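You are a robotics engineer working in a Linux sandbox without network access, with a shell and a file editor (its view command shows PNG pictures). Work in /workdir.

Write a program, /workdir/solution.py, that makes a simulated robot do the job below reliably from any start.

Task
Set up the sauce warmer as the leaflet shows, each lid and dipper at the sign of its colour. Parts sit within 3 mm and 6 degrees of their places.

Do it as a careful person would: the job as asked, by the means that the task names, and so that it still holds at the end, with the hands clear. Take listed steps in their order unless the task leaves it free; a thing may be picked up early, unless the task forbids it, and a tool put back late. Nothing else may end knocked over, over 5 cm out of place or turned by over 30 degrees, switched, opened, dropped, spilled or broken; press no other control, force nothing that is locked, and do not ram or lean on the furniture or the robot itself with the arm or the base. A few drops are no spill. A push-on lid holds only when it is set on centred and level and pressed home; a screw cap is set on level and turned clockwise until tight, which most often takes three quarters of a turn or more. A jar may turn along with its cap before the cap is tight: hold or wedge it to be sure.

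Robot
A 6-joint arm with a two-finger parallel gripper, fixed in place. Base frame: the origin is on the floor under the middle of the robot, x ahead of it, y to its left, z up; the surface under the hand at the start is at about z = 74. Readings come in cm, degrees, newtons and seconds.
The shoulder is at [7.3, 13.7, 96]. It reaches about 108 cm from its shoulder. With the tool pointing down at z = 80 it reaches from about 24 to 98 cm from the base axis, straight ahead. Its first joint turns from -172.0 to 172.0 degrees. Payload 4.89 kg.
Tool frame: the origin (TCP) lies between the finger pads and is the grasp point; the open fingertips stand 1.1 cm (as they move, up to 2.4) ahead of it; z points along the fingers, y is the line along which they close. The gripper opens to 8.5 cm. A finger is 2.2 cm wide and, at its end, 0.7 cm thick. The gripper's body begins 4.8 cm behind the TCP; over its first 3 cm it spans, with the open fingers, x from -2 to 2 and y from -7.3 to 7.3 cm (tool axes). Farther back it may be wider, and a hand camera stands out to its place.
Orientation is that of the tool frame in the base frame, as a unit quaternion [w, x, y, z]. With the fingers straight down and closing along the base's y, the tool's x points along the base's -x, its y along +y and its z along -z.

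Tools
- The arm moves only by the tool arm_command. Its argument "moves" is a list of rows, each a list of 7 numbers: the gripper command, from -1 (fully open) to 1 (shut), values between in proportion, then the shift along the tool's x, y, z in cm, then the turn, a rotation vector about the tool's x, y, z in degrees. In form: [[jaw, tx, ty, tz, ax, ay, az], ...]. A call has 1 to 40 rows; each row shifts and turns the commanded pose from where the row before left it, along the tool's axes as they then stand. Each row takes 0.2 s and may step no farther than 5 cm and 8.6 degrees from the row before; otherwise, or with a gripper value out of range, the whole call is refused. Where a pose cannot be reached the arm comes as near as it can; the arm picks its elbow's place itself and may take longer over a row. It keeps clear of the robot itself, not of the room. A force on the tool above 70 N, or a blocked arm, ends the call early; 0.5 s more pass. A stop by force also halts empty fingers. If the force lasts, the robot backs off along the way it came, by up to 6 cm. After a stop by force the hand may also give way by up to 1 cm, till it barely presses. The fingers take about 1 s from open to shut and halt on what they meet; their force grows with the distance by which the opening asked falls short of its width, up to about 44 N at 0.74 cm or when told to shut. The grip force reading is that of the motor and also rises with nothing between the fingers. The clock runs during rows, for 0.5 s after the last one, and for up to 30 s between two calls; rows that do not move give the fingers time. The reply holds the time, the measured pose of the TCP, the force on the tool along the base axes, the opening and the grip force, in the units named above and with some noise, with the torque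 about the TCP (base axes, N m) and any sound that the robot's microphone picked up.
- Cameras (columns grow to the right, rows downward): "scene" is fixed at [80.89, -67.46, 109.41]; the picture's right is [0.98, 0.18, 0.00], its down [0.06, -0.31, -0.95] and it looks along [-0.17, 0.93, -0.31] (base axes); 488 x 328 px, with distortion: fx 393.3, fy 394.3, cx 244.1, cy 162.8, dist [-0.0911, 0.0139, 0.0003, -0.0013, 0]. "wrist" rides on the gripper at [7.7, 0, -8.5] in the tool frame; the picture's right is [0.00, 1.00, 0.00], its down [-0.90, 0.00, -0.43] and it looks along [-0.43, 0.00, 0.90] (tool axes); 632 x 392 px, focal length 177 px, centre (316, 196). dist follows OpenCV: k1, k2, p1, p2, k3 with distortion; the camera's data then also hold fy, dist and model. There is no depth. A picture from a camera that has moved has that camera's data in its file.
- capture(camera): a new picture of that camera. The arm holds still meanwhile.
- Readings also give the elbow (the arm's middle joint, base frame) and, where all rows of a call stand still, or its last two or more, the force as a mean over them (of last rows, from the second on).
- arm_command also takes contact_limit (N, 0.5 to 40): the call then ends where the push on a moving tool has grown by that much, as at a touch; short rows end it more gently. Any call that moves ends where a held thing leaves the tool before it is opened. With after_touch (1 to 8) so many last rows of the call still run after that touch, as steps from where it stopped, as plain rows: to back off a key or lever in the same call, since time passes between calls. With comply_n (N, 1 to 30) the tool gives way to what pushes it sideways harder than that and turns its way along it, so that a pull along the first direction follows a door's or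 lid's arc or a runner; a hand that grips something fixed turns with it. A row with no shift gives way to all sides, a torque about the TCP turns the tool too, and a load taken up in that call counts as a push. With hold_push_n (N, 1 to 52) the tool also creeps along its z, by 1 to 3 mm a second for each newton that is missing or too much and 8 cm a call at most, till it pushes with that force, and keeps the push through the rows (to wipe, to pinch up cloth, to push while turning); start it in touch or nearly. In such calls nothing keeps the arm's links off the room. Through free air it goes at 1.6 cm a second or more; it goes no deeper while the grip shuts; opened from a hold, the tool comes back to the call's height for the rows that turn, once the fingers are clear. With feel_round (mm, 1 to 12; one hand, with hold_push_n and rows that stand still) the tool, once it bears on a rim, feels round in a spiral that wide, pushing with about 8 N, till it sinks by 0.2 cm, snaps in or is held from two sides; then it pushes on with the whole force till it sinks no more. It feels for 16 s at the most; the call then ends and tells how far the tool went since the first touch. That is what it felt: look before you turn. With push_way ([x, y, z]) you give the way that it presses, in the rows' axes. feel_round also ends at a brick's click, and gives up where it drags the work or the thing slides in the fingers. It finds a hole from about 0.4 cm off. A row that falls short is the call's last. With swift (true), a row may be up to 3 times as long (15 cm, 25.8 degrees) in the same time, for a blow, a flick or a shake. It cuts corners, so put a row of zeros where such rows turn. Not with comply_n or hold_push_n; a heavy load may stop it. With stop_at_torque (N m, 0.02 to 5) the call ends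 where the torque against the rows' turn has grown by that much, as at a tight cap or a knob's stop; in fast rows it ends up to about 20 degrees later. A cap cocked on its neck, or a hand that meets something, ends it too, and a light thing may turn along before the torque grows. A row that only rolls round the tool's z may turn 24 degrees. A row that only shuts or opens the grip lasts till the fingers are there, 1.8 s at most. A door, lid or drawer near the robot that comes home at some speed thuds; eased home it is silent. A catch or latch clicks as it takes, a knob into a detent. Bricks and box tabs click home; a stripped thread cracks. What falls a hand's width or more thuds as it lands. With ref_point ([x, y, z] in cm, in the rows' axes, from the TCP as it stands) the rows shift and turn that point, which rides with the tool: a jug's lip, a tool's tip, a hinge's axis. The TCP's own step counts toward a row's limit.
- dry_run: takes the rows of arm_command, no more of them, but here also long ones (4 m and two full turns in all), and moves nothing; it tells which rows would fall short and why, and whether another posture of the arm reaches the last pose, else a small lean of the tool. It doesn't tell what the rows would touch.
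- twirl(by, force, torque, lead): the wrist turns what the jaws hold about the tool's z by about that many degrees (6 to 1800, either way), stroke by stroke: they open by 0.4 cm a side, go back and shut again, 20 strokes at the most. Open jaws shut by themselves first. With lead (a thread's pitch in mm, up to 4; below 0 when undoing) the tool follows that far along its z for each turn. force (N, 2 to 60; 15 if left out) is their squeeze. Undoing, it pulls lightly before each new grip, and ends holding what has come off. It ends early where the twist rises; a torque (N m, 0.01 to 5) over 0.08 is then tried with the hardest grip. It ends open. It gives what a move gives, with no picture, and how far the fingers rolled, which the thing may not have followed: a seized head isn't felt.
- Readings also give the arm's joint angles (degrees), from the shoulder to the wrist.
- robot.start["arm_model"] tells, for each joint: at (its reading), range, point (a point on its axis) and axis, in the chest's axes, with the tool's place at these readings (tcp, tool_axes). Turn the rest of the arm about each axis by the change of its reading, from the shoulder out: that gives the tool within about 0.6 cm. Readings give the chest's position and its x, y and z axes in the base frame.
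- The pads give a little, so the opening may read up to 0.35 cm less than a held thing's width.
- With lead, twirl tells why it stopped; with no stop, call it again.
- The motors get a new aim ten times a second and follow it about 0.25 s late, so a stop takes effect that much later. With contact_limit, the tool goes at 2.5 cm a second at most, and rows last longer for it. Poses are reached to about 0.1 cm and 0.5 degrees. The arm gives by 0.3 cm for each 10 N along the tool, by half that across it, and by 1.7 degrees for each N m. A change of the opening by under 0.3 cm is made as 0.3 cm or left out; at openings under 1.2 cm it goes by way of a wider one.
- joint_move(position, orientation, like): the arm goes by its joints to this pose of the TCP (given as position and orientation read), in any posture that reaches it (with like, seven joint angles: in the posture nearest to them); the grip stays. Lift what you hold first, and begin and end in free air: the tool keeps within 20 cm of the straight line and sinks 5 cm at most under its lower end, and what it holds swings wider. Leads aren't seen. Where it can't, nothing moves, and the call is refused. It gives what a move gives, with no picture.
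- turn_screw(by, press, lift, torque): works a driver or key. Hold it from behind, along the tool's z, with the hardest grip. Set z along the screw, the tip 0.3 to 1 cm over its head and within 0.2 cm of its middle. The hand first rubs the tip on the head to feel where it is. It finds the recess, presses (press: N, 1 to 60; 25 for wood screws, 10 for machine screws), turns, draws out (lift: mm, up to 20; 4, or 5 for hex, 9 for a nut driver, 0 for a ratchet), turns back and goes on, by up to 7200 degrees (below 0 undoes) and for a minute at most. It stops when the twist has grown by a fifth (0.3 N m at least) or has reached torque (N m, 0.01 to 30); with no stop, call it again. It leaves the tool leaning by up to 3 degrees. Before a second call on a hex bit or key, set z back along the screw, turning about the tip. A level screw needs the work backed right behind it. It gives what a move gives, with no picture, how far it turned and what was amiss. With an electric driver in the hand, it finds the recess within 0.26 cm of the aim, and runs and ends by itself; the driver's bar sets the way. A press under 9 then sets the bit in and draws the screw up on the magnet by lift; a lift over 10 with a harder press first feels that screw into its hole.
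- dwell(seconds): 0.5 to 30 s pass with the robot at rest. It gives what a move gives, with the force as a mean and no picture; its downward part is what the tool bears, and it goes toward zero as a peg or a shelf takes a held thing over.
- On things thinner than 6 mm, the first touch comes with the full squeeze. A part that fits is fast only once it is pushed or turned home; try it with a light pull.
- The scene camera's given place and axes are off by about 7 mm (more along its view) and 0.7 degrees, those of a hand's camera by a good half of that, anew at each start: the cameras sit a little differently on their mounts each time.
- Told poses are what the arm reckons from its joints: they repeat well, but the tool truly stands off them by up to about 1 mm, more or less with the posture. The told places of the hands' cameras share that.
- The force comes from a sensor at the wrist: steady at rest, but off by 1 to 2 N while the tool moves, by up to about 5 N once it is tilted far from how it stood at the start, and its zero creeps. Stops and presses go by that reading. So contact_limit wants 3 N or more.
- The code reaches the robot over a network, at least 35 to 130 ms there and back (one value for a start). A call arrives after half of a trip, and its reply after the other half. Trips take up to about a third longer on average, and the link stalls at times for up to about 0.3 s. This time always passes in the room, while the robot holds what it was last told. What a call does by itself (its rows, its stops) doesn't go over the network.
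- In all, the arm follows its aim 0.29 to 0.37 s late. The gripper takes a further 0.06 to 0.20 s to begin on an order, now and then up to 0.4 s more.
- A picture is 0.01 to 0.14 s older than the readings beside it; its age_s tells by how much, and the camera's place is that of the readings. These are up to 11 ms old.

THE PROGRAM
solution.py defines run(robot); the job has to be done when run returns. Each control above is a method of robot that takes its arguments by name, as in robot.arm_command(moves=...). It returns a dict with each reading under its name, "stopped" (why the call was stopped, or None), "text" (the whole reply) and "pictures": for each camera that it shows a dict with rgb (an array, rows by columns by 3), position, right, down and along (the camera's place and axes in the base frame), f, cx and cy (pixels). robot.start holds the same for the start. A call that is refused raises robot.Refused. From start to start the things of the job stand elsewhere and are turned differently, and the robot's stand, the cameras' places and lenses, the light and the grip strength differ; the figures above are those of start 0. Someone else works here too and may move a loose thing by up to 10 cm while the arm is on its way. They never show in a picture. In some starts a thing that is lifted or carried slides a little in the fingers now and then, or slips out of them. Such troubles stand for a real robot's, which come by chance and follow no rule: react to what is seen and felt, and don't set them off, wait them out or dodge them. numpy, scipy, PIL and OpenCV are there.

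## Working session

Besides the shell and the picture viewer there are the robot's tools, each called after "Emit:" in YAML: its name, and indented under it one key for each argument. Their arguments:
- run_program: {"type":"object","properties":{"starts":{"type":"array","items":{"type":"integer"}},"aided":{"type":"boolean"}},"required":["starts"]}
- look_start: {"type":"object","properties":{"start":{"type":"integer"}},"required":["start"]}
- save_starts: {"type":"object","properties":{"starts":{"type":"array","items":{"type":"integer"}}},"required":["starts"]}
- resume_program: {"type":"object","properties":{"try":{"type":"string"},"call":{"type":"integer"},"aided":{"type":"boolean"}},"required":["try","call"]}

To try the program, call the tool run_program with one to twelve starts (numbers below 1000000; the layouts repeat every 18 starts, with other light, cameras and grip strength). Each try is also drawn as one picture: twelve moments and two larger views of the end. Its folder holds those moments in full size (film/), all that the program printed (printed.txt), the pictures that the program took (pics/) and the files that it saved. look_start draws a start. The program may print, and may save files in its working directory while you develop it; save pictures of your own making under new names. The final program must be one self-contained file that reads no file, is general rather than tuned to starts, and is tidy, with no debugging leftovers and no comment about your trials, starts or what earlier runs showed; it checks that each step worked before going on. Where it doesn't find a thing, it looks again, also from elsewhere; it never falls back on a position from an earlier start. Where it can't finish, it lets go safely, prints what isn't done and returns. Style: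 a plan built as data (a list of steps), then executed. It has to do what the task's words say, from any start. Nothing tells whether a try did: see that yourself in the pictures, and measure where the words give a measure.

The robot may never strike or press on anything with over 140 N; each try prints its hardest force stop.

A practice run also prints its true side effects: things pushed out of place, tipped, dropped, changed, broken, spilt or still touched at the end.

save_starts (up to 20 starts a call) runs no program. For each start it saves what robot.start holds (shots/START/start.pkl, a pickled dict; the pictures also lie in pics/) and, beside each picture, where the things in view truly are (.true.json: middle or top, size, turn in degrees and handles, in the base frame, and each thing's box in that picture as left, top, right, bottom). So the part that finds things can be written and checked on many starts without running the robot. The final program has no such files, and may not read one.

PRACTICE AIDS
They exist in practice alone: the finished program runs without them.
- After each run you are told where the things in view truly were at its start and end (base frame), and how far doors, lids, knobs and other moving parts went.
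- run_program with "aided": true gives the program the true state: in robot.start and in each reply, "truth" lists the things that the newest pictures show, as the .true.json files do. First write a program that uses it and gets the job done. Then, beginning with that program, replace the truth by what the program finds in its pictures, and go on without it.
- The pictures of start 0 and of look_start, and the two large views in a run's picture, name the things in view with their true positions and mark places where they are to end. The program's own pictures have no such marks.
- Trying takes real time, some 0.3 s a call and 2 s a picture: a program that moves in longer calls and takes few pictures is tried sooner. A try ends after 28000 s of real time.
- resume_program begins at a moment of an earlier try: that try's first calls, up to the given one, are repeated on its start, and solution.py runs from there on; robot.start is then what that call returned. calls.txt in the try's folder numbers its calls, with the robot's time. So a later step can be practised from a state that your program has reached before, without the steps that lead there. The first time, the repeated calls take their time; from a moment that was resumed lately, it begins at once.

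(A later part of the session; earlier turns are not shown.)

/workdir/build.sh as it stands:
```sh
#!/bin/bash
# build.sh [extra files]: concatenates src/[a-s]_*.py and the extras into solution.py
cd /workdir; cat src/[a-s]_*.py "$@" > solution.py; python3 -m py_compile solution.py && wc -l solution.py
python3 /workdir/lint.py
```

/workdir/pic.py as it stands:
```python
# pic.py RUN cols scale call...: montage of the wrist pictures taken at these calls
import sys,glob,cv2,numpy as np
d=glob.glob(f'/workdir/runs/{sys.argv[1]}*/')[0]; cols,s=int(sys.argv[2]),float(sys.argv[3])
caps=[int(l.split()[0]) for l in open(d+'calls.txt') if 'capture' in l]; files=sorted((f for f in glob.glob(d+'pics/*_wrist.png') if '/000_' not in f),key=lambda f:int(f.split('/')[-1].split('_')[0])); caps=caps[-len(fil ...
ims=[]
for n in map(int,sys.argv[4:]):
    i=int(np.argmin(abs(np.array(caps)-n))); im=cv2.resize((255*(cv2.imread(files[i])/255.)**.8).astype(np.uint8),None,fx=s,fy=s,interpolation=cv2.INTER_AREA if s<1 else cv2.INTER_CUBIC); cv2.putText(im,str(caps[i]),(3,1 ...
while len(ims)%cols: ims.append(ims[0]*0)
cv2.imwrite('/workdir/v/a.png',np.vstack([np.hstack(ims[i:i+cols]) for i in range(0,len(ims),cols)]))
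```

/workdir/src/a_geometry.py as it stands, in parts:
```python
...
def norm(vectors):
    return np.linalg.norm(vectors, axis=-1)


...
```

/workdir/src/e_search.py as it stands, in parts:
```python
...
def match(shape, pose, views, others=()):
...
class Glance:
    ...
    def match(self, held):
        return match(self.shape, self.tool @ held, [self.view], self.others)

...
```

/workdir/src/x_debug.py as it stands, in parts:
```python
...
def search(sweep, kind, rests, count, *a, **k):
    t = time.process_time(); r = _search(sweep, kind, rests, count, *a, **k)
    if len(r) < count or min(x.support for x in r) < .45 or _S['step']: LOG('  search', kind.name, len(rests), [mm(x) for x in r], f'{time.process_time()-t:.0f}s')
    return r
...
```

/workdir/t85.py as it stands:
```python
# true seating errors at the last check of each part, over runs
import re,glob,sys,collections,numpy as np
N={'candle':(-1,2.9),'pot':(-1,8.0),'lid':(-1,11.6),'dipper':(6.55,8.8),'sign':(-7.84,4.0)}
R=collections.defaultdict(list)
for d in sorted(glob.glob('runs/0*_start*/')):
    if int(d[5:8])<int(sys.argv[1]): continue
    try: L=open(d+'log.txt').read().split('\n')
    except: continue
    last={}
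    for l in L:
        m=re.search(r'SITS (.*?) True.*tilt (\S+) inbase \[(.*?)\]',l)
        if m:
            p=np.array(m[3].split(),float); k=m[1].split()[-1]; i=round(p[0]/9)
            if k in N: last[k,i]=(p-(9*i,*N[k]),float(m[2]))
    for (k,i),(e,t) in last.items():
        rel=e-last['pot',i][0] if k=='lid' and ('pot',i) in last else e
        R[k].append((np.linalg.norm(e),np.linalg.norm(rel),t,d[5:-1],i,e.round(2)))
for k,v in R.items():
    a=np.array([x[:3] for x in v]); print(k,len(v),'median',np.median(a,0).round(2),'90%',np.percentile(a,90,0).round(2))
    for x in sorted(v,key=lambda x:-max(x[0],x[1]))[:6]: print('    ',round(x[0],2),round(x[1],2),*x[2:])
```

Emit:
resume_program:
  try: "059_start75"
  call: 164
  aided: true

```text
start 75: the program ran to its end; ended at 549 s after 152 calls; force stops 0; side effects: none; picture: runs/062_start75/film.png
truly, at the start (base frame, cm): warmer base middle [62.9, 29.7, 77.0], turned -45.0 degrees; warming candle middle [47.5, 24.5, 76.1], turned 165.0 degrees; sauce pot middle [22.8, 44.4, 77.6], turned -45.0 degrees; yellow knob lid middle [87.5, -4.7, 76.6], turned -100.0 degrees; yellow dipper middle [92.9, 29.3, 75.9], turned -47.0 degrees; warming candle middle [42.4, 17.4, 76.1], turned -125.0 degrees; sauce pot middle [29.0, 53.9, 77.6], turned 128.0 degrees; green knob lid middle [101.2, 4.1, 76.3], turned 77.0 degrees; green dipper middle [74.4, 5.4, 82.0], turned -39.0 degrees; green chutney sign middle [73.9, -0.4, 77.2], turned -45.0 degrees; warming candle middle [61.6, 10.0, 76.1], turned 19.0 degrees; sauce pot middle [44.1, 63.1, 77.6], turned -43.0 degrees; red knob lid middle [77.6, -10.5, 76.6], turned -45.0 degrees; red dipper middle [81.1, 7.7, 82.0], turned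 -45.0 degrees; red sambal sign middle [63.6, 2.1, 77.2], turned -45.0 degrees; end panel middle [71.6, 9.0, 79.6], turned -45.0 degrees
truly, at the end (base frame, cm): warmer base middle [62.9, 29.7, 77.0], turned -45.0 degrees; warming candle middle [62.3, 29.0, 77.9], turned 165.0 degrees; sauce pot middle [22.8, 44.4, 77.6], turned -45.0 degrees; yellow knob lid middle [87.5, -4.7, 76.6], turned -100.0 degrees; yellow dipper middle [92.9, 29.3, 75.9], turned -47.0 degrees; yellow dhal sign middle [70.0, -4.2, 77.2], turned -45.0 degrees; warming candle middle [68.6, 22.6, 77.9], turned -125.0 degrees; sauce pot middle [29.0, 53.9, 77.6], turned 128.0 degrees; green knob lid middle [101.2, 4.1, 76.3], turned 77.0 degrees; green dipper middle [74.4, 5.4, 82.0], turned -39.0 degrees; green chutney sign middle [73.9, -0.4, 77.2], turned -45.0 degrees; warming candle middle [55.9, 35.5, 77.9], turned 34.0 degrees; sauce pot middle [44.1, 63.1, 77.6], turned -43.0 degrees; red knob lid middle [77.6, -10.5, 76.6], turned -45.0 degrees; red dipper middle [81.1, 7.7, 82.0], turned -45.0 degrees; red sambal sign middle [63.6, 2.1, 77.2], turned -45.0 degrees
top plate: again
top plate: again
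top plate: again
top plate: again
top plate: again
top plate: again
top plate: again
the warmer is set up
```

```bash
cd /workdir && grep "home\|WOULD\|CMD\|TROUBLE\|SITS\|END\|Error" runs/062_start75/log.txt | cut -c1-230
```

```text
[181]   home False [-0.04  0.03  0.42] stopped
[188]   home True [-0.02 -0.01 -0.  ] stopped
[189]   home True [-0.06  0.03 -0.15] stopped
[189] WOULD RELEASE bias -0.03
[190]  TROUBLE again [-3.6  5.7 13.5]
[202]   home True [-0.02 -0.   -0.18] stopped
[202] WOULD RELEASE bias -0.06
[203]  TROUBLE again [-3.8  5.7 13.5]
[215]   home False [-0.14  0.13  1.03] stopped
[222]   home True [ 0.    0.03 -0.07] stopped
[223]   home True [-0.08  0.05 -0.19] stopped
[223] WOULD RELEASE bias -0.1
[224]  TROUBLE again [-3.7  5.7 13.5]
[232]   home True [ 0.03 -0.   -0.17] stopped
[232] WOULD RELEASE bias -0.14
[233]  TROUBLE again [-3.8  5.7 13.5]
[245]   home False [-0.05  0.08  1.02] stopped
[254]   home True [-0.03  0.01 -0.13] stopped
[255]   home True [-0.05  0.02 -0.17] stopped
[255] WOULD RELEASE bias -0.2
[256]  TROUBLE again [-3.9  5.7 13.4]
[265]   home True [-0.05  0.02 -0.17] stopped
[265] WOULD RELEASE bias -0.05
[266]  TROUBLE again [-3.8  5.6 13.5]
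[278]   home True [-0.09  0.1  -0.16] stopped
[278] WOULD RELEASE bias 0.33
[279]  TROUBLE again [-3.5  5.7 13.5]
[289]   home True [-0.06  0.08 -0.17] stopped
[292]   SITS plate True [-0.06  0.1  -0.09] [-0.4  0.  -0.4] 
[314]   SITS plate True [-0.03  0.03 -0.09] [-0.2  0.  -0.1] 
[316] END 247s real, cpu 15s, clock 549.4
```

```bash
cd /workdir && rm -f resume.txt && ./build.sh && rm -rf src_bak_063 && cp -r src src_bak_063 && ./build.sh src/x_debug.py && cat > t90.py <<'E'
# near misses in aided debug logs of a run
import re,glob,sys,numpy as np
for d in sorted(glob.glob(f'runs/{sys.argv[1]}_start*/')):
    L=open(d+'log.txt').read().split('\n'); print('==',d[5:-1],L[-2][:60]); k=''
    for l in L:
        m=re.match(r'\[\d+\] (.*?): pick at',l)
        if m: k=m[1]
        m=re.search(r'SITS (.*?) (True|False).*tilt (\S+) inbase \[(.*?)\]',l)
        odd=False
        if m and 'panel' not in m[1]:
            p=np.array(m[4].split(),float); N={'candle':(-1,2.9),'pot':(-1,8.0),'lid':(-1,11.6),'dipper':(6.55,8.8),'sign':(-7.84,4.0),'plate':(-1,10.05)}[m[1].split()[-1]]
            odd=np.linalg.norm(p-(9*round(p[0]/9),*N))>.25 or float(m[3])>1
        if odd or re.search('TROUBLE|SITS.*False|LEFT|Error|SIDESTEP',l) or ('plate' in k and 'home False' in l): print('  ',k,'|',re.sub(r' +',' ',l)[:150])
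E
```

```text
2364 solution.py
long lines: []
2534 solution.py
long lines: []
```

Emit:
run_program:
  starts: [83,84,85,86,87,88,89,90,91,92,93,94]
  aided: true

```text
start 83: the program ran to its end; ended at 1311 s after 671 calls; force stops 0; side effects: none; picture: runs/063_start83/film.png
truly, at the start (base frame, cm): warmer base middle [58.5, 18.6, 77.0], turned -44.0 degrees; warming candle middle [34.1, 16.6, 76.1], turned 169.0 degrees; sauce pot middle [18.1, 32.8, 77.6], turned -44.0 degrees; yellow knob lid middle [81.7, -13.1, 76.6], turned -44.0 degrees; yellow dipper middle [84.2, 3.4, 82.0], turned -44.0 degrees; yellow dhal sign middle [66.0, -15.3, 77.2], turned -44.0 degrees; warming candle middle [38.7, 10.9, 76.1], turned 34.0 degrees; sauce pot middle [27.8, 42.2, 77.6], turned 10.0 degrees; green knob lid middle [92.4, -1.5, 76.6], turned 125.0 degrees; green dipper middle [74.1, -6.9, 82.0], turned -44.0 degrees; green chutney sign middle [69.8, -11.3, 77.2], turned -44.0 degrees; warming candle middle [53.5, -11.1, 75.7], turned -42.0 degrees; sauce pot middle [32.7, 57.0, 77.3], turned -76.0 degrees; red knob lid middle [77.6, -26.0, 76.4], turned -69.0 degrees; red dipper middle [79.0, -0.9, 82.0], turned 54.0 degrees; red sambal sign middle [59.6, -9.0, 77.2], turned -44.0 degrees
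truly, at the end (base frame, cm): warmer base middle [58.5, 18.6, 77.0], turned -44.0 degrees; warming candle middle [51.4, 24.2, 77.9], turned 169.0 degrees; sauce pot middle [57.9, 18.0, 83.0], turned -86.0 degrees; yellow knob lid middle [51.4, 24.3, 86.6], turned -14.0 degrees; yellow dipper middle [56.6, 29.5, 83.8], turned -44.0 degrees; yellow dhal sign middle [46.7, 19.3, 79.0], turned 136.0 degrees; warming candle middle [57.9, 17.8, 77.9], turned 48.0 degrees; sauce pot middle [51.4, 24.3, 83.0], turned -4.0 degrees; green knob lid middle [57.9, 18.0, 86.6], turned 140.0 degrees; green dipper middle [63.0, 23.3, 83.8], turned -44.0 degrees; green chutney sign middle [53.0, 13.0, 79.0], turned -44.0 degrees; warming candle middle [64.3, 11.5, 77.9], turned -11.0 degrees; sauce pot middle [64.3, 11.7, 83.0], turned -129.0 degrees; red knob lid middle [64.3, 11.7, 86.6], turned -42.0 degrees; red dipper middle [69.4, 17.1, 83.8], turned -44.0 degrees; red sambal sign middle [59.5, 6.7, 79.0], turned -44.0 degrees
top plate: it slipped out of the fingers
top plate: the arm was stopped on its way: stopped in row 4: the held thing left the tool; the commanded pose is now the measured one
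red lid: it slipped out of the fingers
the warmer is set up

start 84: the program ran to its end; ended at 856 s after 464 calls; force stops 0; side effects: none; picture: runs/063_start84/film.png
truly, at the start (base frame, cm): warmer base middle [57.3, 34.9, 77.0], turned -44.0 degrees; warming candle middle [33.5, 23.5, 75.7], turned -166.0 degrees; sauce pot middle [15.9, 48.5, 77.6], turned 70.0 degrees; yellow knob lid middle [80.5, 3.2, 76.6], turned -44.0 degrees; yellow dipper middle [81.2, 22.7, 82.0], turned 58.0 degrees; yellow dhal sign middle [64.8, 1.1, 77.2], turned -44.0 degrees; warming candle middle [36.8, 33.2, 76.1], turned 112.0 degrees; sauce pot middle [24.9, 57.3, 77.6], turned -44.0 degrees; green knob lid middle [90.4, 9.1, 76.6], turned -49.0 degrees; green dipper middle [72.9, 9.4, 82.0], turned -44.0 degrees; green chutney sign middle [68.6, 5.0, 77.2], turned -44.0 degrees; warming candle middle [50.3, 9.4, 76.1], turned 43.0 degrees; sauce pot middle [33.0, 67.3, 77.6], turned 62.0 degrees; red knob lid middle [71.4, -7.9, 76.6], turned -99.0 degrees; red dipper middle [77.9, 14.6, 82.0], turned -44.0 degrees; red sambal sign middle [58.3, 7.4, 77.2], turned -44.0 degrees
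truly, at the end (base frame, cm): warmer base middle [57.3, 34.9, 77.0], turned -44.0 degrees; warming candle middle [63.0, 27.8, 77.9], turned -135.0 degrees; sauce pot middle [63.0, 27.9, 83.0], turned 22.0 degrees; yellow knob lid middle [50.2, 40.5, 86.6], turned -14.0 degrees; yellow dipper middle [55.5, 45.9, 83.8], turned -44.0 degrees; yellow dhal sign middle [45.4, 35.6, 79.0], turned -44.0 degrees; warming candle middle [50.0, 40.5, 77.9], turned 98.0 degrees; sauce pot middle [56.6, 34.3, 83.0], turned -90.0 degrees; green knob lid middle [56.7, 34.3, 86.6], turned -32.0 degrees; green dipper middle [61.9, 39.6, 83.8], turned -45.0 degrees; green chutney sign middle [51.8, 29.3, 79.0], turned -44.0 degrees; warming candle middle [56.7, 34.2, 77.9], turned 72.0 degrees; sauce pot middle [50.2, 40.5, 83.0], turned 38.0 degrees; red knob lid middle [63.0, 28.0, 86.6], turned -70.0 degrees; red dipper middle [68.4, 33.4, 83.8], turned -45.0 degrees; red sambal sign middle [58.3, 23.0, 79.0], turned -44.0 degrees
left pot: the fingers met something
the warmer is set up

start 85: the program ran to its end; ended at 884 s after 460 calls; force stops 0; side effects: none; picture: runs/063_start85/film.png
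truly, at the start (base frame, cm): warmer base middle [59.4, 19.1, 77.0], turned -45.0 degrees; warming candle middle [36.6, 15.0, 76.1], turned 172.0 degrees; sauce pot middle [14.5, 34.4, 77.6], turned 98.0 degrees; yellow knob lid middle [82.2, -12.9, 76.6], turned -45.0 degrees; yellow dipper middle [87.2, 3.7, 82.0], turned -157.0 degrees; yellow dhal sign middle [66.5, -14.8, 77.2], turned -45.0 degrees; warming candle middle [61.9, -18.7, 75.7], turned -63.0 degrees; sauce pot middle [21.8, 43.1, 77.6], turned 136.0 degrees; green knob lid middle [94.5, -7.3, 76.6], turned 173.0 degrees; green dipper middle [74.7, -6.6, 82.0], turned -45.0 degrees; green chutney sign middle [70.4, -11.0, 77.2], turned -45.0 degrees; warming candle middle [42.1, 5.8, 76.1], turned 32.0 degrees; sauce pot middle [33.4, 53.0, 77.6], turned -61.0 degrees; red knob lid middle [74.1, -21.1, 76.6], turned -45.0 degrees; red dipper middle [79.4, 2.9, 82.0], turned 125.0 degrees; red sambal sign middle [60.1, -8.5, 77.2], turned -45.0 degrees
truly, at the end (base frame, cm): warmer base middle [59.4, 19.1, 77.0], turned -45.0 degrees; sauce pot middle [52.4, 24.7, 83.0], turned 75.0 degrees; yellow knob lid middle [52.4, 24.8, 86.6], turned -16.0 degrees; yellow dipper middle [57.8, 30.1, 83.8], turned -45.0 degrees; yellow dhal sign middle [47.5, 20.0, 79.0], turned 135.0 degrees; sauce pot middle [65.0, 12.0, 83.0], turned 103.0 degrees; green knob lid middle [58.8, 18.5, 86.6], turned -171.0 degrees; green dipper middle [64.1, 23.7, 83.8], turned -45.0 degrees; green chutney sign middle [53.8, 13.6, 79.0], turned -45.0 degrees; sauce pot middle [58.8, 18.4, 83.0], turned -106.0 degrees; red knob lid middle [65.0, 12.0, 86.6], turned -14.0 degrees; red dipper middle [70.4, 17.4, 83.8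], turned -45.0 degrees; red sambal sign middle [60.2, 7.2, 79.0], turned -45.0 degrees; end panel middle [48.8, 28.3, 81.4], turned -45.0 degrees; end panel middle [68.6, 8.4, 81.4], turned -45.0 degrees; pot rack middle [58.7, 18.3, 85.0], turned -46.0 degrees
the warmer is set up

start 86: the program ran to its end; ended at 803 s after 420 calls; force stops 0; side effects: none; picture: runs/063_start86/film.png
truly, at the start (base frame, cm): warmer base middle [70.5, 23.0, 77.0], turned 139.0 degrees; warming candle middle [56.2, 16.2, 76.1], turned -132.0 degrees; sauce pot middle [32.3, 34.9, 77.6], turned -46.0 degrees; yellow knob lid middle [94.4, -13.2, 76.6], turned -46.0 degrees; yellow dipper middle [99.3, 4.8, 82.0], turned -149.0 degrees; yellow dhal sign middle [78.5, -14.8, 77.2], turned -46.0 degrees; warming candle middle [55.2, 1.3, 75.7], turned 67.0 degrees; sauce pot middle [39.0, 42.9, 77.6], turned 147.0 degrees; green knob lid middle [108.5, -4.9, 76.6], turned -105.0 degrees; green dipper middle [87.0, -6.7, 82.0], turned -46.0 degrees; green chutney sign middle [82.5, -11.0, 77.2], turned -46.0 degrees; warming candle middle [69.7, -0.1, 76.1], turned 114.0 degrees; sauce pot middle [48.6, 52.3, 77.6], turned -38.0 degrees; red knob lid middle [86.0, -21.1, 76.6], turned -46.0 degrees; red dipper middle [92.2, -1.7, 82.0], turned -46.0 degrees; red sambal sign middle [72.3, -8.3, 77.2], turned -46.0 degrees
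truly, at the end (base frame, cm): warmer base middle [70.5, 23.0, 77.0], turned 139.0 degrees; warming candle middle [78.0, 17.9, 77.9], turned -142.0 degrees; sauce pot middle [64.3, 29.8, 83.0], turned -71.0 degrees; yellow knob lid middle [78.0, 17.9, 86.6], turned -26.0 degrees; yellow dipper middle [73.1, 12.2, 83.8], turned 139.0 degrees; yellow dhal sign middle [82.4, 23.0, 79.0], turned -41.0 degrees; warming candle middle [64.3, 29.6, 77.9], turned 100.0 degrees; sauce pot middle [78.0, 17.8, 83.0], turned 83.0 degrees; green knob lid middle [71.3, 23.8, 86.6], turned -159.0 degrees; green dipper middle [66.3, 18.0, 83.8], turned 140.0 degrees; green chutney sign middle [75.6, 28.9, 79.0], turned -41.0 degrees; warming candle middle [71.2, 23.7, 77.9], turned 134.0 degrees; sauce pot middle [71.3, 23.8, 83.0], turned -67.0 degrees; red knob lid middle [64.3, 29.8, 86.6], turned -11.0 degrees; red dipper middle [59.5, 23.9, 83.8], turned 139.0 degrees; red sambal sign middle [68.8, 34.8, 79.0], turned -41.0 degrees
the warmer is set up

start 87: the program ran to its end; ended at 833 s after 447 calls; force stops 0; side effects: none; picture: runs/063_start87/film.png
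truly, at the start (base frame, cm): warmer base middle [57.2, 21.7, 77.0], turned -44.0 degrees; warming candle middle [34.4, 14.5, 76.1], turned 137.0 degrees; sauce pot middle [13.0, 38.0, 77.6], turned -94.0 degrees; yellow knob lid middle [80.4, -10.0, 76.6], turned -44.0 degrees; yellow dipper middle [82.8, 6.5, 82.0], turned -44.0 degrees; yellow dhal sign middle [64.6, -12.1, 77.2], turned -44.0 degrees; warming candle middle [35.5, 23.2, 76.1], turned -147.0 degrees; sauce pot middle [20.1, 48.8, 77.3], turned 43.0 degrees; green knob lid middle [91.7, 1.6, 76.6], turned -134.0 degrees; green dipper middle [72.8, -3.8, 82.0], turned -44.0 degrees; green chutney sign middle [68.5, -8.2, 77.2], turned -44.0 degrees; warming candle middle [47.9, 6.6, 76.1], turned -51.0 degrees; sauce pot middle [30.1, 55.6, 77.6], turned 55.0 degrees; red knob lid middle [72.3, -18.3, 76.6], turned -44.0 degrees; red dipper middle [77.8, 1.4, 82.0], turned -44.0 degrees; red sambal sign middle [58.2, -5.8, 77.2], turned -44.0 degrees
truly, at the end (base frame, cm): warmer base middle [57.2, 21.7, 77.0], turned -44.0 degrees; warming candle middle [56.5, 21.0, 77.9], turned 138.0 degrees; sauce pot middle [56.5, 21.0, 83.0], turned -136.0 degrees; yellow knob lid middle [50.0, 27.3, 86.6], turned -14.0 degrees; yellow dipper middle [55.2, 32.7, 83.8], turned -44.0 degrees; yellow dhal sign middle [45.3, 22.4, 79.0], turned -44.0 degrees; warming candle middle [62.9, 14.7, 77.9], turned -163.0 degrees; sauce pot middle [62.9, 14.7, 83.0], turned -26.0 degrees; green knob lid middle [56.5, 21.0, 86.6], turned -119.0 degrees; green dipper middle [61.8, 26.4, 83.8], turned -45.0 degrees; green chutney sign middle [51.7, 16.1, 79.0], turned -44.0 degrees; warming candle middle [50.0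, 27.3, 77.9], turned -36.0 degrees; sauce pot middle [50.0, 27.3, 83.0], turned -16.0 degrees; red knob lid middle [62.9, 14.7, 86.6], turned -15.0 degrees; red dipper middle [68.2, 20.0, 83.8], turned -44.0 degrees; red sambal sign middle [58.1, 9.9, 79.0], turned -44.0 degrees
the warmer is set up

start 88: the program ran to its end; ended at 916 s after 452 calls; force stops 0; side effects: none; picture: runs/063_start88/film.png
truly, at the start (base frame, cm): warmer base middle [38.5, 45.5, 77.0], turned 0.0 degrees; warming candle middle [42.2, 31.1, 76.1], turned 174.0 degrees; sauce pot middle [-5.3, 22.2, 77.6], turned -47.0 degrees; yellow knob lid middle [83.1, 38.7, 76.5], turned -134.0 degrees; yellow dipper middle [69.0, 55.0, 82.0], turned 76.0 degrees; yellow dhal sign middle [67.5, 26.5, 77.2], turned 0.0 degrees; warming candle middle [23.2, 28.4, 76.1], turned -18.0 degrees; sauce pot middle [-0.3, 39.0, 77.6], turned 0.0 degrees; green knob lid middle [79.5, 52.4, 76.6], turned 69.0 degrees; green dipper middle [67.5, 38.1, 82.0], turned 0.0 degrees; green chutney sign middle [67.5, 32.0, 77.2], turned 0.0 degrees; warming candle middle [41.7, 20.5, 75.7], turned -137.0 degrees; sauce pot middle [1.1, 50.9, 77.6], turned -86.0 degrees; red knob lid middle [82.1, 22.1, 76.6], turned 159.0 degrees; red dipper middle [63.6, 45.9, 82.0], turned -140.0 degrees; red sambal sign middle [58.5, 26.5, 77.2], turned 0.0 degrees
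truly, at the end (base frame, cm): warmer base middle [38.5, 45.5, 77.0], turned 0.0 degrees; warming candle middle [29.5, 44.5, 77.9], turned -171.0 degrees; sauce pot middle [47.6, 44.6, 83.0], turned -113.0 degrees; yellow knob lid middle [29.5, 44.7, 86.6], turned 119.0 degrees; yellow dipper middle [29.5, 52.1, 83.8], turned 0.0 degrees; yellow dhal sign middle [29.5, 37.7, 79.0], turned 0.0 degrees; warming candle middle [38.6, 44.5, 77.9], turned -18.0 degrees; sauce pot middle [38.6, 44.6, 83.0], turned -41.0 degrees; green knob lid middle [38.7, 44.6, 86.6], turned 83.0 degrees; green dipper middle [38.5, 52.1, 83.8], turned 0.0 degrees; green chutney sign middle [38.5, 37.7, 79.0], turned 0.0 degrees; sauce pot middle [29.5, 44.7, 83.0], turned -101.0 degrees; red knob lid middle [47.5, 44.6, 86.6], turned -171.0 degrees; red dipper middle [47.5, 52.0, 83.8], turned 0.0 degrees; red sambal sign middle [47.5, 37.7, 79.0], turned 0.0 degrees; end panel middle [52.5, 44.5, 81.4], turned 0.0 degrees
the warmer is set up

start 89: the program ran to its end; ended at 923 s after 464 calls; force stops 0; side effects: none; picture: runs/063_start89/film.png
truly, at the start (base frame, cm): warmer base middle [59.2, 30.0, 77.0], turned -56.0 degrees; warming candle middle [36.7, 24.4, 76.1], turned 12.0 degrees; sauce pot middle [13.1, 47.6, 77.6], turned 145.0 degrees; yellow knob lid middle [88.4, -1.8, 76.3], turned 174.0 degrees; yellow dipper middle [93.6, 28.9, 75.1], turned 125.0 degrees; yellow dhal sign middle [66.5, -0.7, 77.2], turned -45.0 degrees; warming candle middle [41.2, 18.6, 76.1], turned -161.0 degrees; sauce pot middle [25.2, 63.8, 77.2], turned -20.0 degrees; green knob lid middle [95.1, 13.8, 76.4], turned -171.0 degrees; green dipper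 middle [72.5, 6.9, 82.0], turned 18.0 degrees; green chutney sign middle [70.4, 3.2, 77.2], turned -45.0 degrees; warming candle middle [47.6, 12.8, 76.1], turned -146.0 degrees; sauce pot middle [35.2, 73.1, 77.3], turned -9.0 degrees; red knob lid middle [77.1, -10.5, 76.6], turned 124.0 degrees; red dipper middle [79.8, 14.3, 82.0], turned 65.0 degrees; red sambal sign middle [60.1, 5.7, 77.2], turned -45.0 degrees
truly, at the end (base frame, cm): warmer base middle [59.2, 30.0, 77.0], turned -56.0 degrees; sauce pot middle [53.4, 36.9, 83.0], turned 119.0 degrees; yellow knob lid middle [53.4, 37.0, 86.6], turned -138.0 degrees; yellow dipper middle [59.6, 41.3, 83.8], turned -56.0 degrees; yellow dhal sign middle [47.7, 33.2, 79.0], turned 124.0 degrees; warming candle middle [58.4, 29.5, 77.9], turned -157.0 degrees; sauce pot middle [58.4, 29.6, 83.0], turned -65.0 degrees; green knob lid middle [58.4, 29.6, 86.6], turned 163.0 degrees; green dipper middle [64.6, 33.8, 83.8], turned -56.0 degrees; green chutney sign middle [52.7, 25.7, 79.0], turned -56.0 degrees; sauce pot middle [63.3, 22.0, 83.0], turned -63.0 degrees; red knob lid middle [63.3, 22.0, 86.6], turned 143.0 degrees; red dipper middle [69.7, 26.3, 83.8], turned -56.0 degrees; red sambal sign middle [57.7, 18.2, 79.0], turned -56.0 degrees; end panel middle [66.2, 17.9, 81.4], turned -56.0 degrees; end panel middle [50.5, 41.1, 81.4], turned -56.0 degrees
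the warmer is set up

start 90: the program ran to its end; ended at 1065 s after 540 calls; force stops 0; side effects: none; picture: runs/063_start90/film.png
truly, at the start (base frame, cm): warmer base middle [50.9, 28.7, 77.0], turned 133.0 degrees; warming candle middle [40.5, 18.7, 76.1], turned -144.0 degrees; sauce pot middle [11.4, 48.7, 77.4], turned -52.0 degrees; yellow knob lid middle [82.7, -7.3, 76.3], turned -119.0 degrees; yellow dipper middle [92.0, 22.6, 75.9], turned -57.0 degrees; yellow dhal sign middle [62.8, -4.5, 77.2], turned -45.0 degrees; warming candle middle [56.8, -7.0, 75.7], turned -17.0 degrees; sauce pot middle [23.3, 52.1, 77.6], turned -45.0 degrees; green knob lid middle [91.2, 1.4, 76.3], turned 138.0 degrees; green dipper middle [70.9, 1.8, 82.0], turned -121.0 degrees; green chutney sign middle [66.7, -0.5, 77.2], turned -45.0 degrees; warming candle middle [42.3, 7.5, 75.7], turned 159.0 degrees; sauce pot middle [28.1, 61.9, 77.6], turned -147.0 degrees; red knob lid middle [72.8, -17.4, 76.3], turned 79.0 degrees; red dipper middle [77.2, 8.2, 82.0], turned 53.0 degrees; red sambal sign middle [56.4, 1.9, 77.2], turned -45.0 degrees
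truly, at the end (base frame, cm): warmer base middle [50.9, 28.7, 77.0], turned 133.0 degrees; warming candle middle [57.7, 22.7, 77.9], turned -113.0 degrees; sauce pot middle [45.4, 36.0, 83.0], turned -95.0 degrees; yellow knob lid middle [57.8, 22.8, 86.6], turned -91.0 degrees; yellow dipper middle [52.2, 17.6, 83.8], turned 134.0 degrees; yellow dhal sign middle [62.8, 27.4, 79.0], turned -47.0 degrees; warming candle middle [51.7, 29.3, 77.9], turned 41.0 degrees; sauce pot middle [51.6, 29.5, 83.0], turned -89.0 degrees; green knob lid middle [51.6, 29.4, 86.6], turned 87.0 degrees; green dipper middle [46.1, 24.3, 83.8], turned 132.0 degrees; green chutney sign middle [56.6, 34.0, 79.0], turned -47.0 degrees; warming candle middle [45.5, 36.0, 77.9], turned -143.0 degrees; sauce pot middle [57.8, 22.8, 83.0], turned -168.0 degrees; red knob lid middle [45.4, 36.0, 86.6], turned 137.0 degrees; red dipper middle [40.1, 30.8, 83.8], turned 134.0 degrees; red sambal sign middle [50.5, 40.5, 79.0], turned -47.0 degrees
left candle: the fingers did not close on it as they should
the warmer is set up

start 91: the program ran to its end; ended at 996 s after 490 calls; force stops 0; side effects: none; picture: runs/063_start91/film.png
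truly, at the start (base frame, cm): warmer base middle [45.5, -23.5, 77.0], turned -90.0 degrees; warming candle middle [32.9, -21.4, 76.1], turned 179.0 degrees; sauce pot middle [27.0, 17.4, 77.6], turned 14.0 degrees; yellow knob lid middle [39.9, -65.7, 76.6], turned 138.0 degrees; yellow dipper middle [64.1, -53.0, 75.9], turned -90.0 degrees; yellow dhal sign middle [26.5, -52.5, 77.2], turned -90.0 degrees; warming candle middle [20.5, -7.5, 75.7], turned -27.0 degrees; sauce pot middle [38.4, 19.7, 77.6], turned -81.0 degrees; green knob lid middle [52.8, -65.7, 76.6], turned 45.0 degrees; green dipper middle [38.7, -49.5, 82.0], turned -6.0 degrees; green chutney sign middle [32.0, -52.5, 77.2], turned -90.0 degrees; warming candle middle [22.7, -35.2, 76.1], turned -114.0 degrees; sauce pot middle [54.9, 22.3, 77.2], turned 48.0 degrees; red knob lid middle [26.3, -68.8, 76.3], turned -72.0 degrees; red dipper middle [45.4, -52.5, 82.0], turned -90.0 degrees; red sambal sign middle [26.5, -43.5, 77.2], turned -90.0 degrees
truly, at the end (base frame, cm): warmer base middle [45.5, -23.5, 77.0], turned -90.0 degrees; warming candle middle [44.5, -14.5, 77.9], turned -135.0 degrees; sauce pot middle [44.6, -32.4, 83.0], turned -44.0 degrees; yellow knob lid middle [44.5, -14.3, 86.6], turned 168.0 degrees; yellow dipper middle [52.1, -14.4, 83.8], turned -90.0 degrees; yellow dhal sign middle [37.7, -14.5, 79.0], turned 90.0 degrees; warming candle middle [44.5, -32.5, 77.9], turned -6.0 degrees; sauce pot middle [44.4, -14.3, 83.0], turned -116.0 degrees; green knob lid middle [44.7, -23.3, 86.6], turned 60.0 degrees; green dipper middle [52.1, -23.4, 83.8], turned -90.0 degrees; green chutney sign middle [37.7, -23.5, 79.0], turned -90.0 degrees; warming candle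 middle [44.5, -23.5, 77.9], turned -83.0 degrees; sauce pot middle [44.6, -23.3, 83.0], turned -5.0 degrees; red knob lid middle [44.6, -32.4, 86.6], turned -42.0 degrees; red dipper middle [52.1, -32.5, 83.8], turned -90.0 degrees; red sambal sign middle [37.7, -32.4, 79.0], turned 90.0 degrees
the warmer is set up

start 92: the program ran to its end; ended at 842 s after 449 calls; force stops 0; side effects: none; picture: runs/063_start92/film.png
truly, at the start (base frame, cm): warmer base middle [61.6, 30.1, 77.0], turned -55.0 degrees; warming candle middle [44.1, 26.1, 76.1], turned -144.0 degrees; sauce pot middle [17.0, 44.3, 77.6], turned 23.0 degrees; yellow knob lid middle [85.8, -2.3, 76.6], turned -45.0 degrees; yellow dipper middle [89.4, 13.2, 82.0], turned 146.0 degrees; yellow dhal sign middle [70.0, -4.2, 77.2], turned -45.0 degrees; warming candle middle [46.1, 11.5, 75.7], turned 106.0 degrees; sauce pot middle [23.2, 55.0, 77.2], turned -45.0 degrees; green knob lid middle [97.2, 3.1, 76.6], turned -104.0 degrees; green dipper middle [79.8, 2.6, 82.0], turned -151.0 degrees; green chutney sign middle [73.9, -0.4, 77.2], turned -45.0 degrees; warming candle middle [65.6, -8.3, 75.7], turned 162.0 degrees; sauce pot middle [42.2, 62.6, 77.6], turned -166.0 degrees; red knob lid middle [79.3, -15.6, 76.6], turned 62.0 degrees; red dipper middle [80.2, 10.8, 82.0], turned -137.0 degrees; red sambal sign middle [63.6, 2.1, 77.2], turned -45.0 degrees
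truly, at the end (base frame, cm): warmer base middle [61.6, 30.1, 77.0], turned -55.0 degrees; sauce pot middle [55.6, 37.0, 83.0], turned -45.0 degrees; yellow knob lid middle [55.6, 37.0, 86.6], turned -11.0 degrees; yellow dipper middle [61.9, 41.4, 83.8], turned -55.0 degrees; yellow dhal sign middle [50.1, 33.1, 79.0], turned -55.0 degrees; sauce pot middle [66.0, 22.3, 83.0], turned -104.0 degrees; green knob lid middle [60.8, 29.5, 86.6], turned -159.0 degrees; green dipper middle [67.1, 33.9, 83.8], turned -56.0 degrees; green chutney sign middle [55.2, 25.7, 79.0], turned -55.0 degrees; sauce pot middle [60.7, 29.6, 83.0], turned 156.0 degrees; red knob lid middle [66.0, 22.3, 86.6], turned 96.0 degrees; red dipper middle [72.2, 26.4, 83.8], turned -56.0 degrees; red sambal sign middle [60.3, 18.3, 79.0], turned -55.0 degrees; end panel middle [52.8, 41.0, 81.4], turned -55.0 degrees; end panel middle [68.8, 18.1, 81.4], turned -55.0 degrees; pot rack middle [60.9, 29.6, 85.0], turned -55.0 degrees
the warmer is set up

start 93: the program ran to its end; ended at 927 s after 463 calls; force stops 0; side effects: none; picture: runs/063_start93/film.png
truly, at the start (base frame, cm): warmer base middle [62.9, 29.7, 77.0], turned -45.0 degrees; warming candle middle [47.5, 24.5, 76.1], turned 165.0 degrees; sauce pot middle [22.8, 44.4, 77.6], turned -45.0 degrees; yellow knob lid middle [87.5, -4.7, 76.6], turned -100.0 degrees; yellow dipper middle [92.9, 29.3, 75.9], turned -47.0 degrees; yellow dhal sign middle [70.0, -4.2, 77.2], turned -45.0 degrees; warming candle middle [42.4, 17.4, 76.1], turned -125.0 degrees; sauce pot middle [29.0, 53.9, 77.6], turned 128.0 degrees; green knob lid middle [101.2, 4.1, 76.3], turned 77.0 degrees; green dipper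 middle [74.4, 5.4, 82.0], turned -39.0 degrees; green chutney sign middle [73.9, -0.4, 77.2], turned -45.0 degrees; warming candle middle [61.6, 10.0, 76.1], turned 19.0 degrees; sauce pot middle [44.1, 63.1, 77.6], turned -43.0 degrees; red knob lid middle [77.6, -10.5, 76.6], turned -45.0 degrees; red dipper middle [81.1, 7.7, 82.0], turned -45.0 degrees; red sambal sign middle [63.6, 2.1, 77.2], turned -45.0 degrees
truly, at the end (base frame, cm): warmer base middle [62.9, 29.7, 77.0], turned -45.0 degrees; warming candle middle [62.3, 29.0, 77.9], turned 165.0 degrees; sauce pot middle [55.9, 35.4, 83.0], turned -64.0 degrees; yellow knob lid middle [55.9, 35.4, 86.6], turned -68.0 degrees; yellow dipper middle [61.2, 40.8, 83.8], turned -45.0 degrees; yellow dhal sign middle [51.0, 30.6, 79.0], turned -45.0 degrees; warming candle middle [68.6, 22.6, 77.9], turned -125.0 degrees; sauce pot middle [62.3, 29.1, 83.0], turned 82.0 degrees; green knob lid middle [62.3, 29.1, 86.6], turned 170.0 degrees; green dipper middle [67.7, 34.3, 83.8], turned -45.0 degrees; green chutney sign middle [57.4, 24.2, 79.0], turned -45.0 degrees; warming candle middle [55.9, 35.3, 77.9], turned 34.0 degrees; sauce pot middle [68.5, 22.8, 83.0], turned -54.0 degrees; red knob lid middle [68.6, 22.7, 86.6], turned -15.0 degrees; red dipper middle [74.0, 28.0, 83.8], turned -45.0 degrees; red sambal sign middle [63.8, 17.8, 79.0], turned -45.0 degrees
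the warmer is set up

start 94: the program ran to its end; ended at 112 s after 131 calls; force stops 0; side effects: none; picture: runs/063_start94/film.png
truly, at the start (base frame, cm): warmer base middle [59.9, 23.3, 77.0], turned -44.0 degrees; warming candle middle [57.6, -6.4, 76.1], turned 130.0 degrees; sauce pot middle [19.6, 37.5, 77.6], turned -44.0 degrees; yellow knob lid middle [83.2, -8.4, 76.6], turned -44.0 degrees; yellow dipper middle [85.6, 11.4, 82.0], turned -133.0 degrees; yellow dhal sign middle [67.5, -10.5, 77.2], turned -44.0 degrees; warming candle middle [36.4, 19.8, 76.1], turned -24.0 degrees; sauce pot middle [27.6, 45.7, 77.6], turned -44.0 degrees; green knob lid middle [90.9, 5.7, 76.6], turned 55.0 degrees; green dipper middle [75.8, -4.4, 82.0], turned -165.0 degrees; green chutney sign middle [71.3, -6.6, 77.2], turned -44.0 degrees; warming candle middle [46.9, 18.1, 76.1], turned -141.0 degrees; sauce pot middle [36.9, 56.9, 77.6], turned 76.0 degrees; red knob lid middle [78.1, -22.4, 76.4], turned 149.0 degrees; red dipper middle [79.4, 4.1, 82.0], turned -65.0 degrees; red sambal sign middle [61.0, -4.3, 77.2], turned -44.0 degrees
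truly, at the end (base frame, cm): warmer base middle [59.9, 23.3, 77.0], turned -44.0 degrees; warming candle middle [57.6, -6.4, 76.1], turned 130.0 degrees; sauce pot middle [19.6, 37.5, 77.6], turned -44.0 degrees; yellow knob lid middle [83.2, -8.4, 76.6], turned -44.0 degrees; yellow dipper middle [85.6, 11.4, 82.0], turned -133.0 degrees; yellow dhal sign middle [67.5, -10.5, 77.2], turned -44.0 degrees; warming candle middle [36.4, 19.8, 76.1], turned -24.0 degrees; sauce pot middle [27.6, 45.7, 77.6], turned -44.0 degrees; green knob lid middle [90.9, 5.7, 76.6], turned 55.0 degrees; green dipper middle [75.8, -4.4, 82.0], turned -165.0 degrees; green chutney sign middle [71.3, -6.6, 77.2], turned -44.0 degrees; warming candle middle [46.9, 18.1, 76.1], turned -141.0 degrees; sauce pot middle [36.9, 56.9, 77.6], turned 76.0 degrees; red knob lid middle [78.1, -22.4, 76.4], turned 149.0 degrees; red dipper middle [79.4, 4.1, 82.0], turned -65.0 degrees; red sambal sign middle [61.0, -4.3, 77.2], turned -44.0 degrees
giving up: the warmer's base is not to be seen
not done: left candle, middle candle, right candle, left panel, right panel, top plate, left pot, middle pot, right pot, yellow lid, green lid, red lid, yellow dipper, green dipper, red dipper, yellow sign, green sign, red sign
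```

```bash
cd /workdir && python3 t90.py 063 && python3 t85.py 63 | grep -v "^    "
```

```text
== 063_start83 [671] END 1662s real, cpu 186s, clock 1310.7
   top plate | [154] TROUBLE it slipped out of the fingers [-25.5 -4. 7.2]
   top plate | [257] TROUBLE the arm was stopped on its way: stopped in row 4: the held thing left the tool; the commanded pose is now the measured one [-23.7 4.3 11
   red lid | [468] TROUBLE it slipped out of the fingers [ 45.4 -12.2 6.1]
== 063_start84 [464] END 1233s real, cpu 127s, clock 856.1
   left pot | [194] TROUBLE the fingers met something [-44.2 1.5 11.5]
== 063_start85 [460] END 1326s real, cpu 123s, clock 884.3
== 063_start86 [420] END 1154s real, cpu 111s, clock 803.0
== 063_start87 [447] END 1188s real, cpu 115s, clock 833.1
== 063_start88 [452] END 1347s real, cpu 124s, clock 916.2
== 063_start89 [464] END 1353s real, cpu 168s, clock 923.0
== 063_start90 [540] END 1560s real, cpu 188s, clock 1064.9
   left candle | [59] TROUBLE the fingers did not close on it as they should [ -3.3 -11.7 9.5]
== 063_start91 [490] END 1447s real, cpu 201s, clock 996.4
   green lid | [291] SITS green lid True [ 0.11 0.01 -0.01] [ 0.4 -0.3 -0. ] | true [-0.03 -0.01 -0.2 ] tilt 0 inbase [-0.2 -0.8 11.6]
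   red sign | [488] SITS green lid True [ 0.16 0.1 -0.09] [-0.3 0.2 -0. ] | true [ 0.03 -0.02 -0.12] tilt 0 inbase [-0.2 -0.8 11.6]
== 063_start92 [449] END 1168s real, cpu 115s, clock 841.5
== 063_start93 [463] END 1366s real, cpu 172s, clock 927.3
== 063_start94 [131] END 219s real, cpu 32s, clock 111.5
candle 33 median [0.06 0.06 0.  ] 90% [0.13 0.13 0.  ]
pot 33 median [0.09 0.09 0.  ] 90% [0.18 0.18 0.  ]
lid 33 median [0.1 0.1 0. ] 90% [0.2  0.14 0.  ]
dipper 33 median [0.1 0.1 0. ] 90% [0.15 0.15 0.  ]
sign 33 median [0.06 0.06 0.  ] 90% [0.13 0.13 0.  ]
```

```bash
cd /workdir && cat runs/063_start94/log.txt | cut -c1-200; grep -c capture runs/063_start94/calls.txt; python3 pic.py 063_start94 3 0.66 3 6 9 18 24 36 39 45 51
```

```text
[19]    DRY would fall short: row 6, 7, 8, 9, 10, 11 (row 6: the arm would meet the robot's body; short by 3.5 c
[20]    DRY would fall short: row 5, 6, 7, 8, 9, 10, 11, 12 (row 5: the arm would meet the robot's body; short b
[21]    DRY would fall short: row 10, 11, 12, 13, 14, 15, 16, 17 (row 10: the arm would meet the robot's body; s
[22]    DRY would fall short: row 12, 13, 14, 15, 16, 17, 18, 19, 20, 21, 22 (row 12: the arm would meet the rob
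[23]    DRY would fall short: row 7, 8, 9, 10, 11, 12, 13 (row 7: the arm would meet the robot's body; short by 
[24]    DRY would fall short: row 7, 8, 9, 10, 11, 12, 13, 14, 15, 16 (row 7: the arm would meet the robot's bod
[25]    DRY would fall short: row 11, 12, 13, 14, 15, 16, 17, 18, 19 (row 11: the arm would meet the robot's bod
[26]    DRY would fall short: row 12, 13, 14, 15, 16, 17, 18, 19, 20, 21, 22 (row 12: the arm would meet the rob
[27]    DRY would fall short: row 7, 8, 9, 10, 11, 12 (row 7: the arm would meet the robot's body; short by 2.6 
[28]    DRY would fall short: row 7, 8, 9, 10, 11, 12, 13, 14 (row 7: the arm would meet the robot's body; short
[29]    DRY would fall short: row 13, 14, 15, 16, 17, 18, 19, 20 (row 13: the arm would meet the robot's body; s
[30]    DRY would fall short: row 12, 13, 14, 15, 16, 17, 18, 19, 20, 21, 22, 24, 25, 26 (row 12: the arm would 
[31]    DRY would fall short: row 8, 9, 10, 11, 12, 13, 14, 15 (row 8: the arm would meet the robot's body; shor
[32]    DRY would fall short: row 8, 9, 10, 11, 12, 13, 14, 15, 16, 17 (row 8: the arm would meet the robot's bo
[33]    DRY would fall short: row 14, 15, 16, 17, 18, 19, 20, 21 (row 14: the arm would meet the robot's body; s
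[34]    DRY would fall short: row 11, 12, 13, 14, 15, 16, 17, 18, 19, 20, 21, 23, 24, 25 (row 11: the arm would 
[35]    DRY would fall short: row 8, 9, 10, 11, 12, 13, 14, 15, 16, 17, 18 (row 8: the arm would meet the robot'
[36]    DRY would fall short: row 6, 7, 8, 9, 10, 11, 12, 13, 14, 15, 16 (row 6: the arm would meet the robot's 
[37]    DRY would fall short: row 10, 11, 12, 13, 14, 15, 16, 17, 18, 19, 20, 21 (row 10: the arm would meet the
[38]    DRY would fall short: row 7, 8, 9, 10, 11, 12, 13, 14, 15, 16, 17, 18 (row 7: the arm would meet the rob
[39]    DRY would fall short: row 8, 9, 10, 11, 12, 13, 14, 15, 16, 17, 18 (row 8: the arm would meet the robot'
[40]    DRY would fall short: row 7, 8, 9, 10, 11, 12, 13, 14, 15, 16, 17, 18, 19 (row 7: the arm would meet the
[41]    DRY would fall short: row 10, 11, 12, 13, 14, 15, 16, 17, 18, 19, 20, 21, 22 (row 10: the arm would meet
[42]    DRY would fall short: row 7, 8, 9, 10, 11, 12, 13, 14, 15, 16, 17, 18 (row 7: the arm would meet the rob
[43]    DRY would fall short: row 5, 6, 7, 8, 9, 10, 11, 12, 13, 14 (row 5: the arm would meet the robot's body;
[44]    DRY would fall short: row 6, 7, 8, 9, 10, 11, 12, 13, 14, 15, 16, 17 (row 6: the arm would meet the robo
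[45]    DRY would fall short: row 13, 14, 15, 16, 17, 18, 19, 20, 21, 22 (row 13: the arm would meet the robot's
[46]    DRY would fall short: row 11, 12, 13, 14, 15, 16, 17, 18, 19, 20, 22, 23, 24, 25, 26, 27 (row 11: the ar
[47]    DRY would fall short: row 6, 7, 8, 9, 10, 11, 12, 13, 14, 15, 16, 17 (row 6: the arm would meet the robo
[48]    DRY would fall short: row 7, 8, 9, 10, 11, 12, 13, 14, 15, 16, 17, 18, 19, 20, 21 (row 7: the arm would 
[49]    DRY would fall short: row 13, 14, 15, 16, 17, 18, 19, 20, 21, 22, 23 (row 13: the arm would meet the rob
[50]    DRY would fall short: row 6, 7, 8, 9, 10, 11, 12, 13, 14, 15 (row 6: the arm would meet the robot's body
[51]    DRY would fall short: row 5, 6, 7, 8, 9, 10, 11, 12, 13, 14, 15, 16 (row 5: the arm would meet the robot
[52]    DRY would fall short: row 6, 7, 8, 9, 10, 11, 12, 13, 14, 15, 16, 17, 18 (row 6: the arm would meet the 
[56]    DRY would fall short: row 4, 5, 6, 7, 8, 9, 10, 11 (row 4: the arm would meet the robot's body; short by
[57]    DRY would fall short: row 5, 6, 7, 8, 9, 10, 11, 12, 13 (row 5: the arm would meet the robot's body; sho
[58]    DRY would fall short: row 4, 5, 6, 7, 8, 9, 10, 11, 12, 13, 14 (row 4: the arm would meet the robot's bo
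[59]    DRY would fall short: row 6, 7, 8, 9, 10, 11, 12, 13, 14 (row 6: the arm would meet the robot's body; sh
[60]    DRY would fall short: row 6, 7, 8, 9, 10, 11, 12, 13, 14, 15, 16 (row 6: the arm would meet the robot's 
[61]    DRY would fall short: row 5, 6, 7, 8, 9, 10, 11, 12, 13, 14, 15 (row 5: the arm would meet the robot's b
[62]    DRY would fall short: row 7, 8, 9, 10, 11, 12, 13, 14, 15, 16, 17, 18 (row 7: the arm would meet the rob
[63]    DRY would fall short: row 8, 9, 10, 11, 12, 13, 14, 15, 16, 17, 18, 19 (row 8: the arm would meet the ro
[64]    DRY would fall short: row 5, 6, 7, 8, 9, 10, 11 (row 5: the arm would meet the robot's body; short by 1.
[73]   search base 1 [] 3s
[77]    DRY would fall short: row 8, 9, 10, 11 (row 8: the arm would meet the robot's body; short by 1.8 cm and 
[78]    DRY would fall short: row 9, 10, 11, 12, 13 (row 9: the arm would meet the robot's body; short by 0.4 cm
[79]    DRY would fall short: row 16, 17, 18, 19 (row 16: the arm would meet the robot's body; short by 1.5 cm a
[80]    DRY would fall short: row 9, 10, 11, 12, 13, 14, 15, 16, 17, 18, 19 (row 9: the arm would meet the robot
[81]    DRY would fall short: row 9, 10, 11, 12 (row 9: the arm would meet the robot's body; short by 1.8 cm and
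[82]    DRY would fall short: row 10, 11, 12, 13, 14 (row 10: the arm would meet the robot's body; short by 0.4 
[83]    DRY would fall short: row 17, 18, 19, 20, 21, 22 (row 17: the arm would meet the robot's body; short by 
[84]    DRY would fall short: row 10, 11, 12, 13, 14, 15, 16, 17, 18, 19, 20 (row 10: the arm would meet the rob
[85]    DRY would fall short: row 10, 11 (row 10: the arm would meet the robot's body; short by 3.1 cm and 2.0 d
[86]    DRY would fall short: row 13, 14 (row 13: the arm would meet the robot's body; short by 1.4 cm and 1.0 d
[87]    DRY would fall short: row 10, 11, 12, 13, 14, 15, 16, 17, 18 (row 10: the arm would meet the robot's bod
[88]    DRY would fall short: row 12, 13, 14 (row 12: the arm would meet the robot's body; short by 0.8 cm and 0
[89]    DRY would fall short: row 15, 16, 17 (row 15: the arm would meet the robot's body; short by 0.8 cm and 0
[90]    DRY would fall short: row 11, 12, 13, 14, 15, 16, 17, 18, 19 (row 11: the arm would meet the robot's bod
[91]    DRY would fall short: row 15, 16, 17 (row 15: the arm would meet the robot's body; short by 0.3 cm and 0
[92]    DRY would fall short: row 18, 19, 20 (row 18: the arm would meet the robot's body; short by 0.4 cm and 0
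[93]    DRY would fall short: row 9, 10, 11, 12 (row 9: the arm would meet the robot's body; short by 1.4 cm and
[94]    DRY would fall short: row 11, 12, 13, 14, 15 (row 11: the arm would meet the robot's body; short by 0.7 
[95]    DRY would fall short: row 10, 11, 12, 13, 14, 15, 16, 17, 18, 19, 20 (row 10: the arm would meet the rob
[96]    DRY would fall short: row 11, 12, 13, 14, 15, 16 (row 11: the arm would meet the robot's body; short by 
[97]    DRY would fall short: row 14, 15, 16, 17, 18, 19 (row 14: the arm would meet the robot's body; short by 
[98]    DRY would fall short: row 12, 13, 14, 15, 16, 17, 18, 19, 20, 21, 22 (row 12: the arm would meet the rob
[99]    DRY would fall short: row 12, 13, 14, 15, 16, 17, 18, 19 (row 12: the arm would meet the robot's body; s
[100]    DRY would fall short: row 15, 16, 17, 18, 19, 20, 21, 22 (row 15: the arm would meet the robot's body; s
[104]    DRY would fall short: row 4, 5, 6, 7, 8 (row 4: the arm would meet the robot's body; short by 2.4 cm and
[105]    DRY would fall short: row 5, 6, 7, 8, 9 (row 5: the arm would meet the robot's body; short by 2.0 cm and
[106]    DRY would fall short: row 3, 4, 5, 6, 7, 8, 13 (row 3: the arm would meet the robot's body; short by 1.5
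[107]    DRY would fall short: row 5, 6, 7, 8, 9, 10, 11 (row 5: the arm would meet the robot's body; short by 0.
[108]    DRY would fall short: row 5, 6, 7, 8, 9, 10, 11 (row 5: the arm would meet the robot's body; short by 0.
[109]    DRY would fall short: row 4, 5, 6, 7, 8, 9, 13, 14 (row 4: the arm would meet the robot's body; short by
[110]    DRY would fall short: row 8, 9, 10, 11, 12, 13, 14 (row 8: the arm would meet the robot's body; short by
[111]    DRY would fall short: row 7, 8, 9, 10, 11, 12, 13 (row 7: the arm would meet the robot's body; short by 
[117]   search base 1 [] 5s
[129]   search base 1 [] 8s
[131] END 219s real, cpu 32s, clock 111.5
18
```

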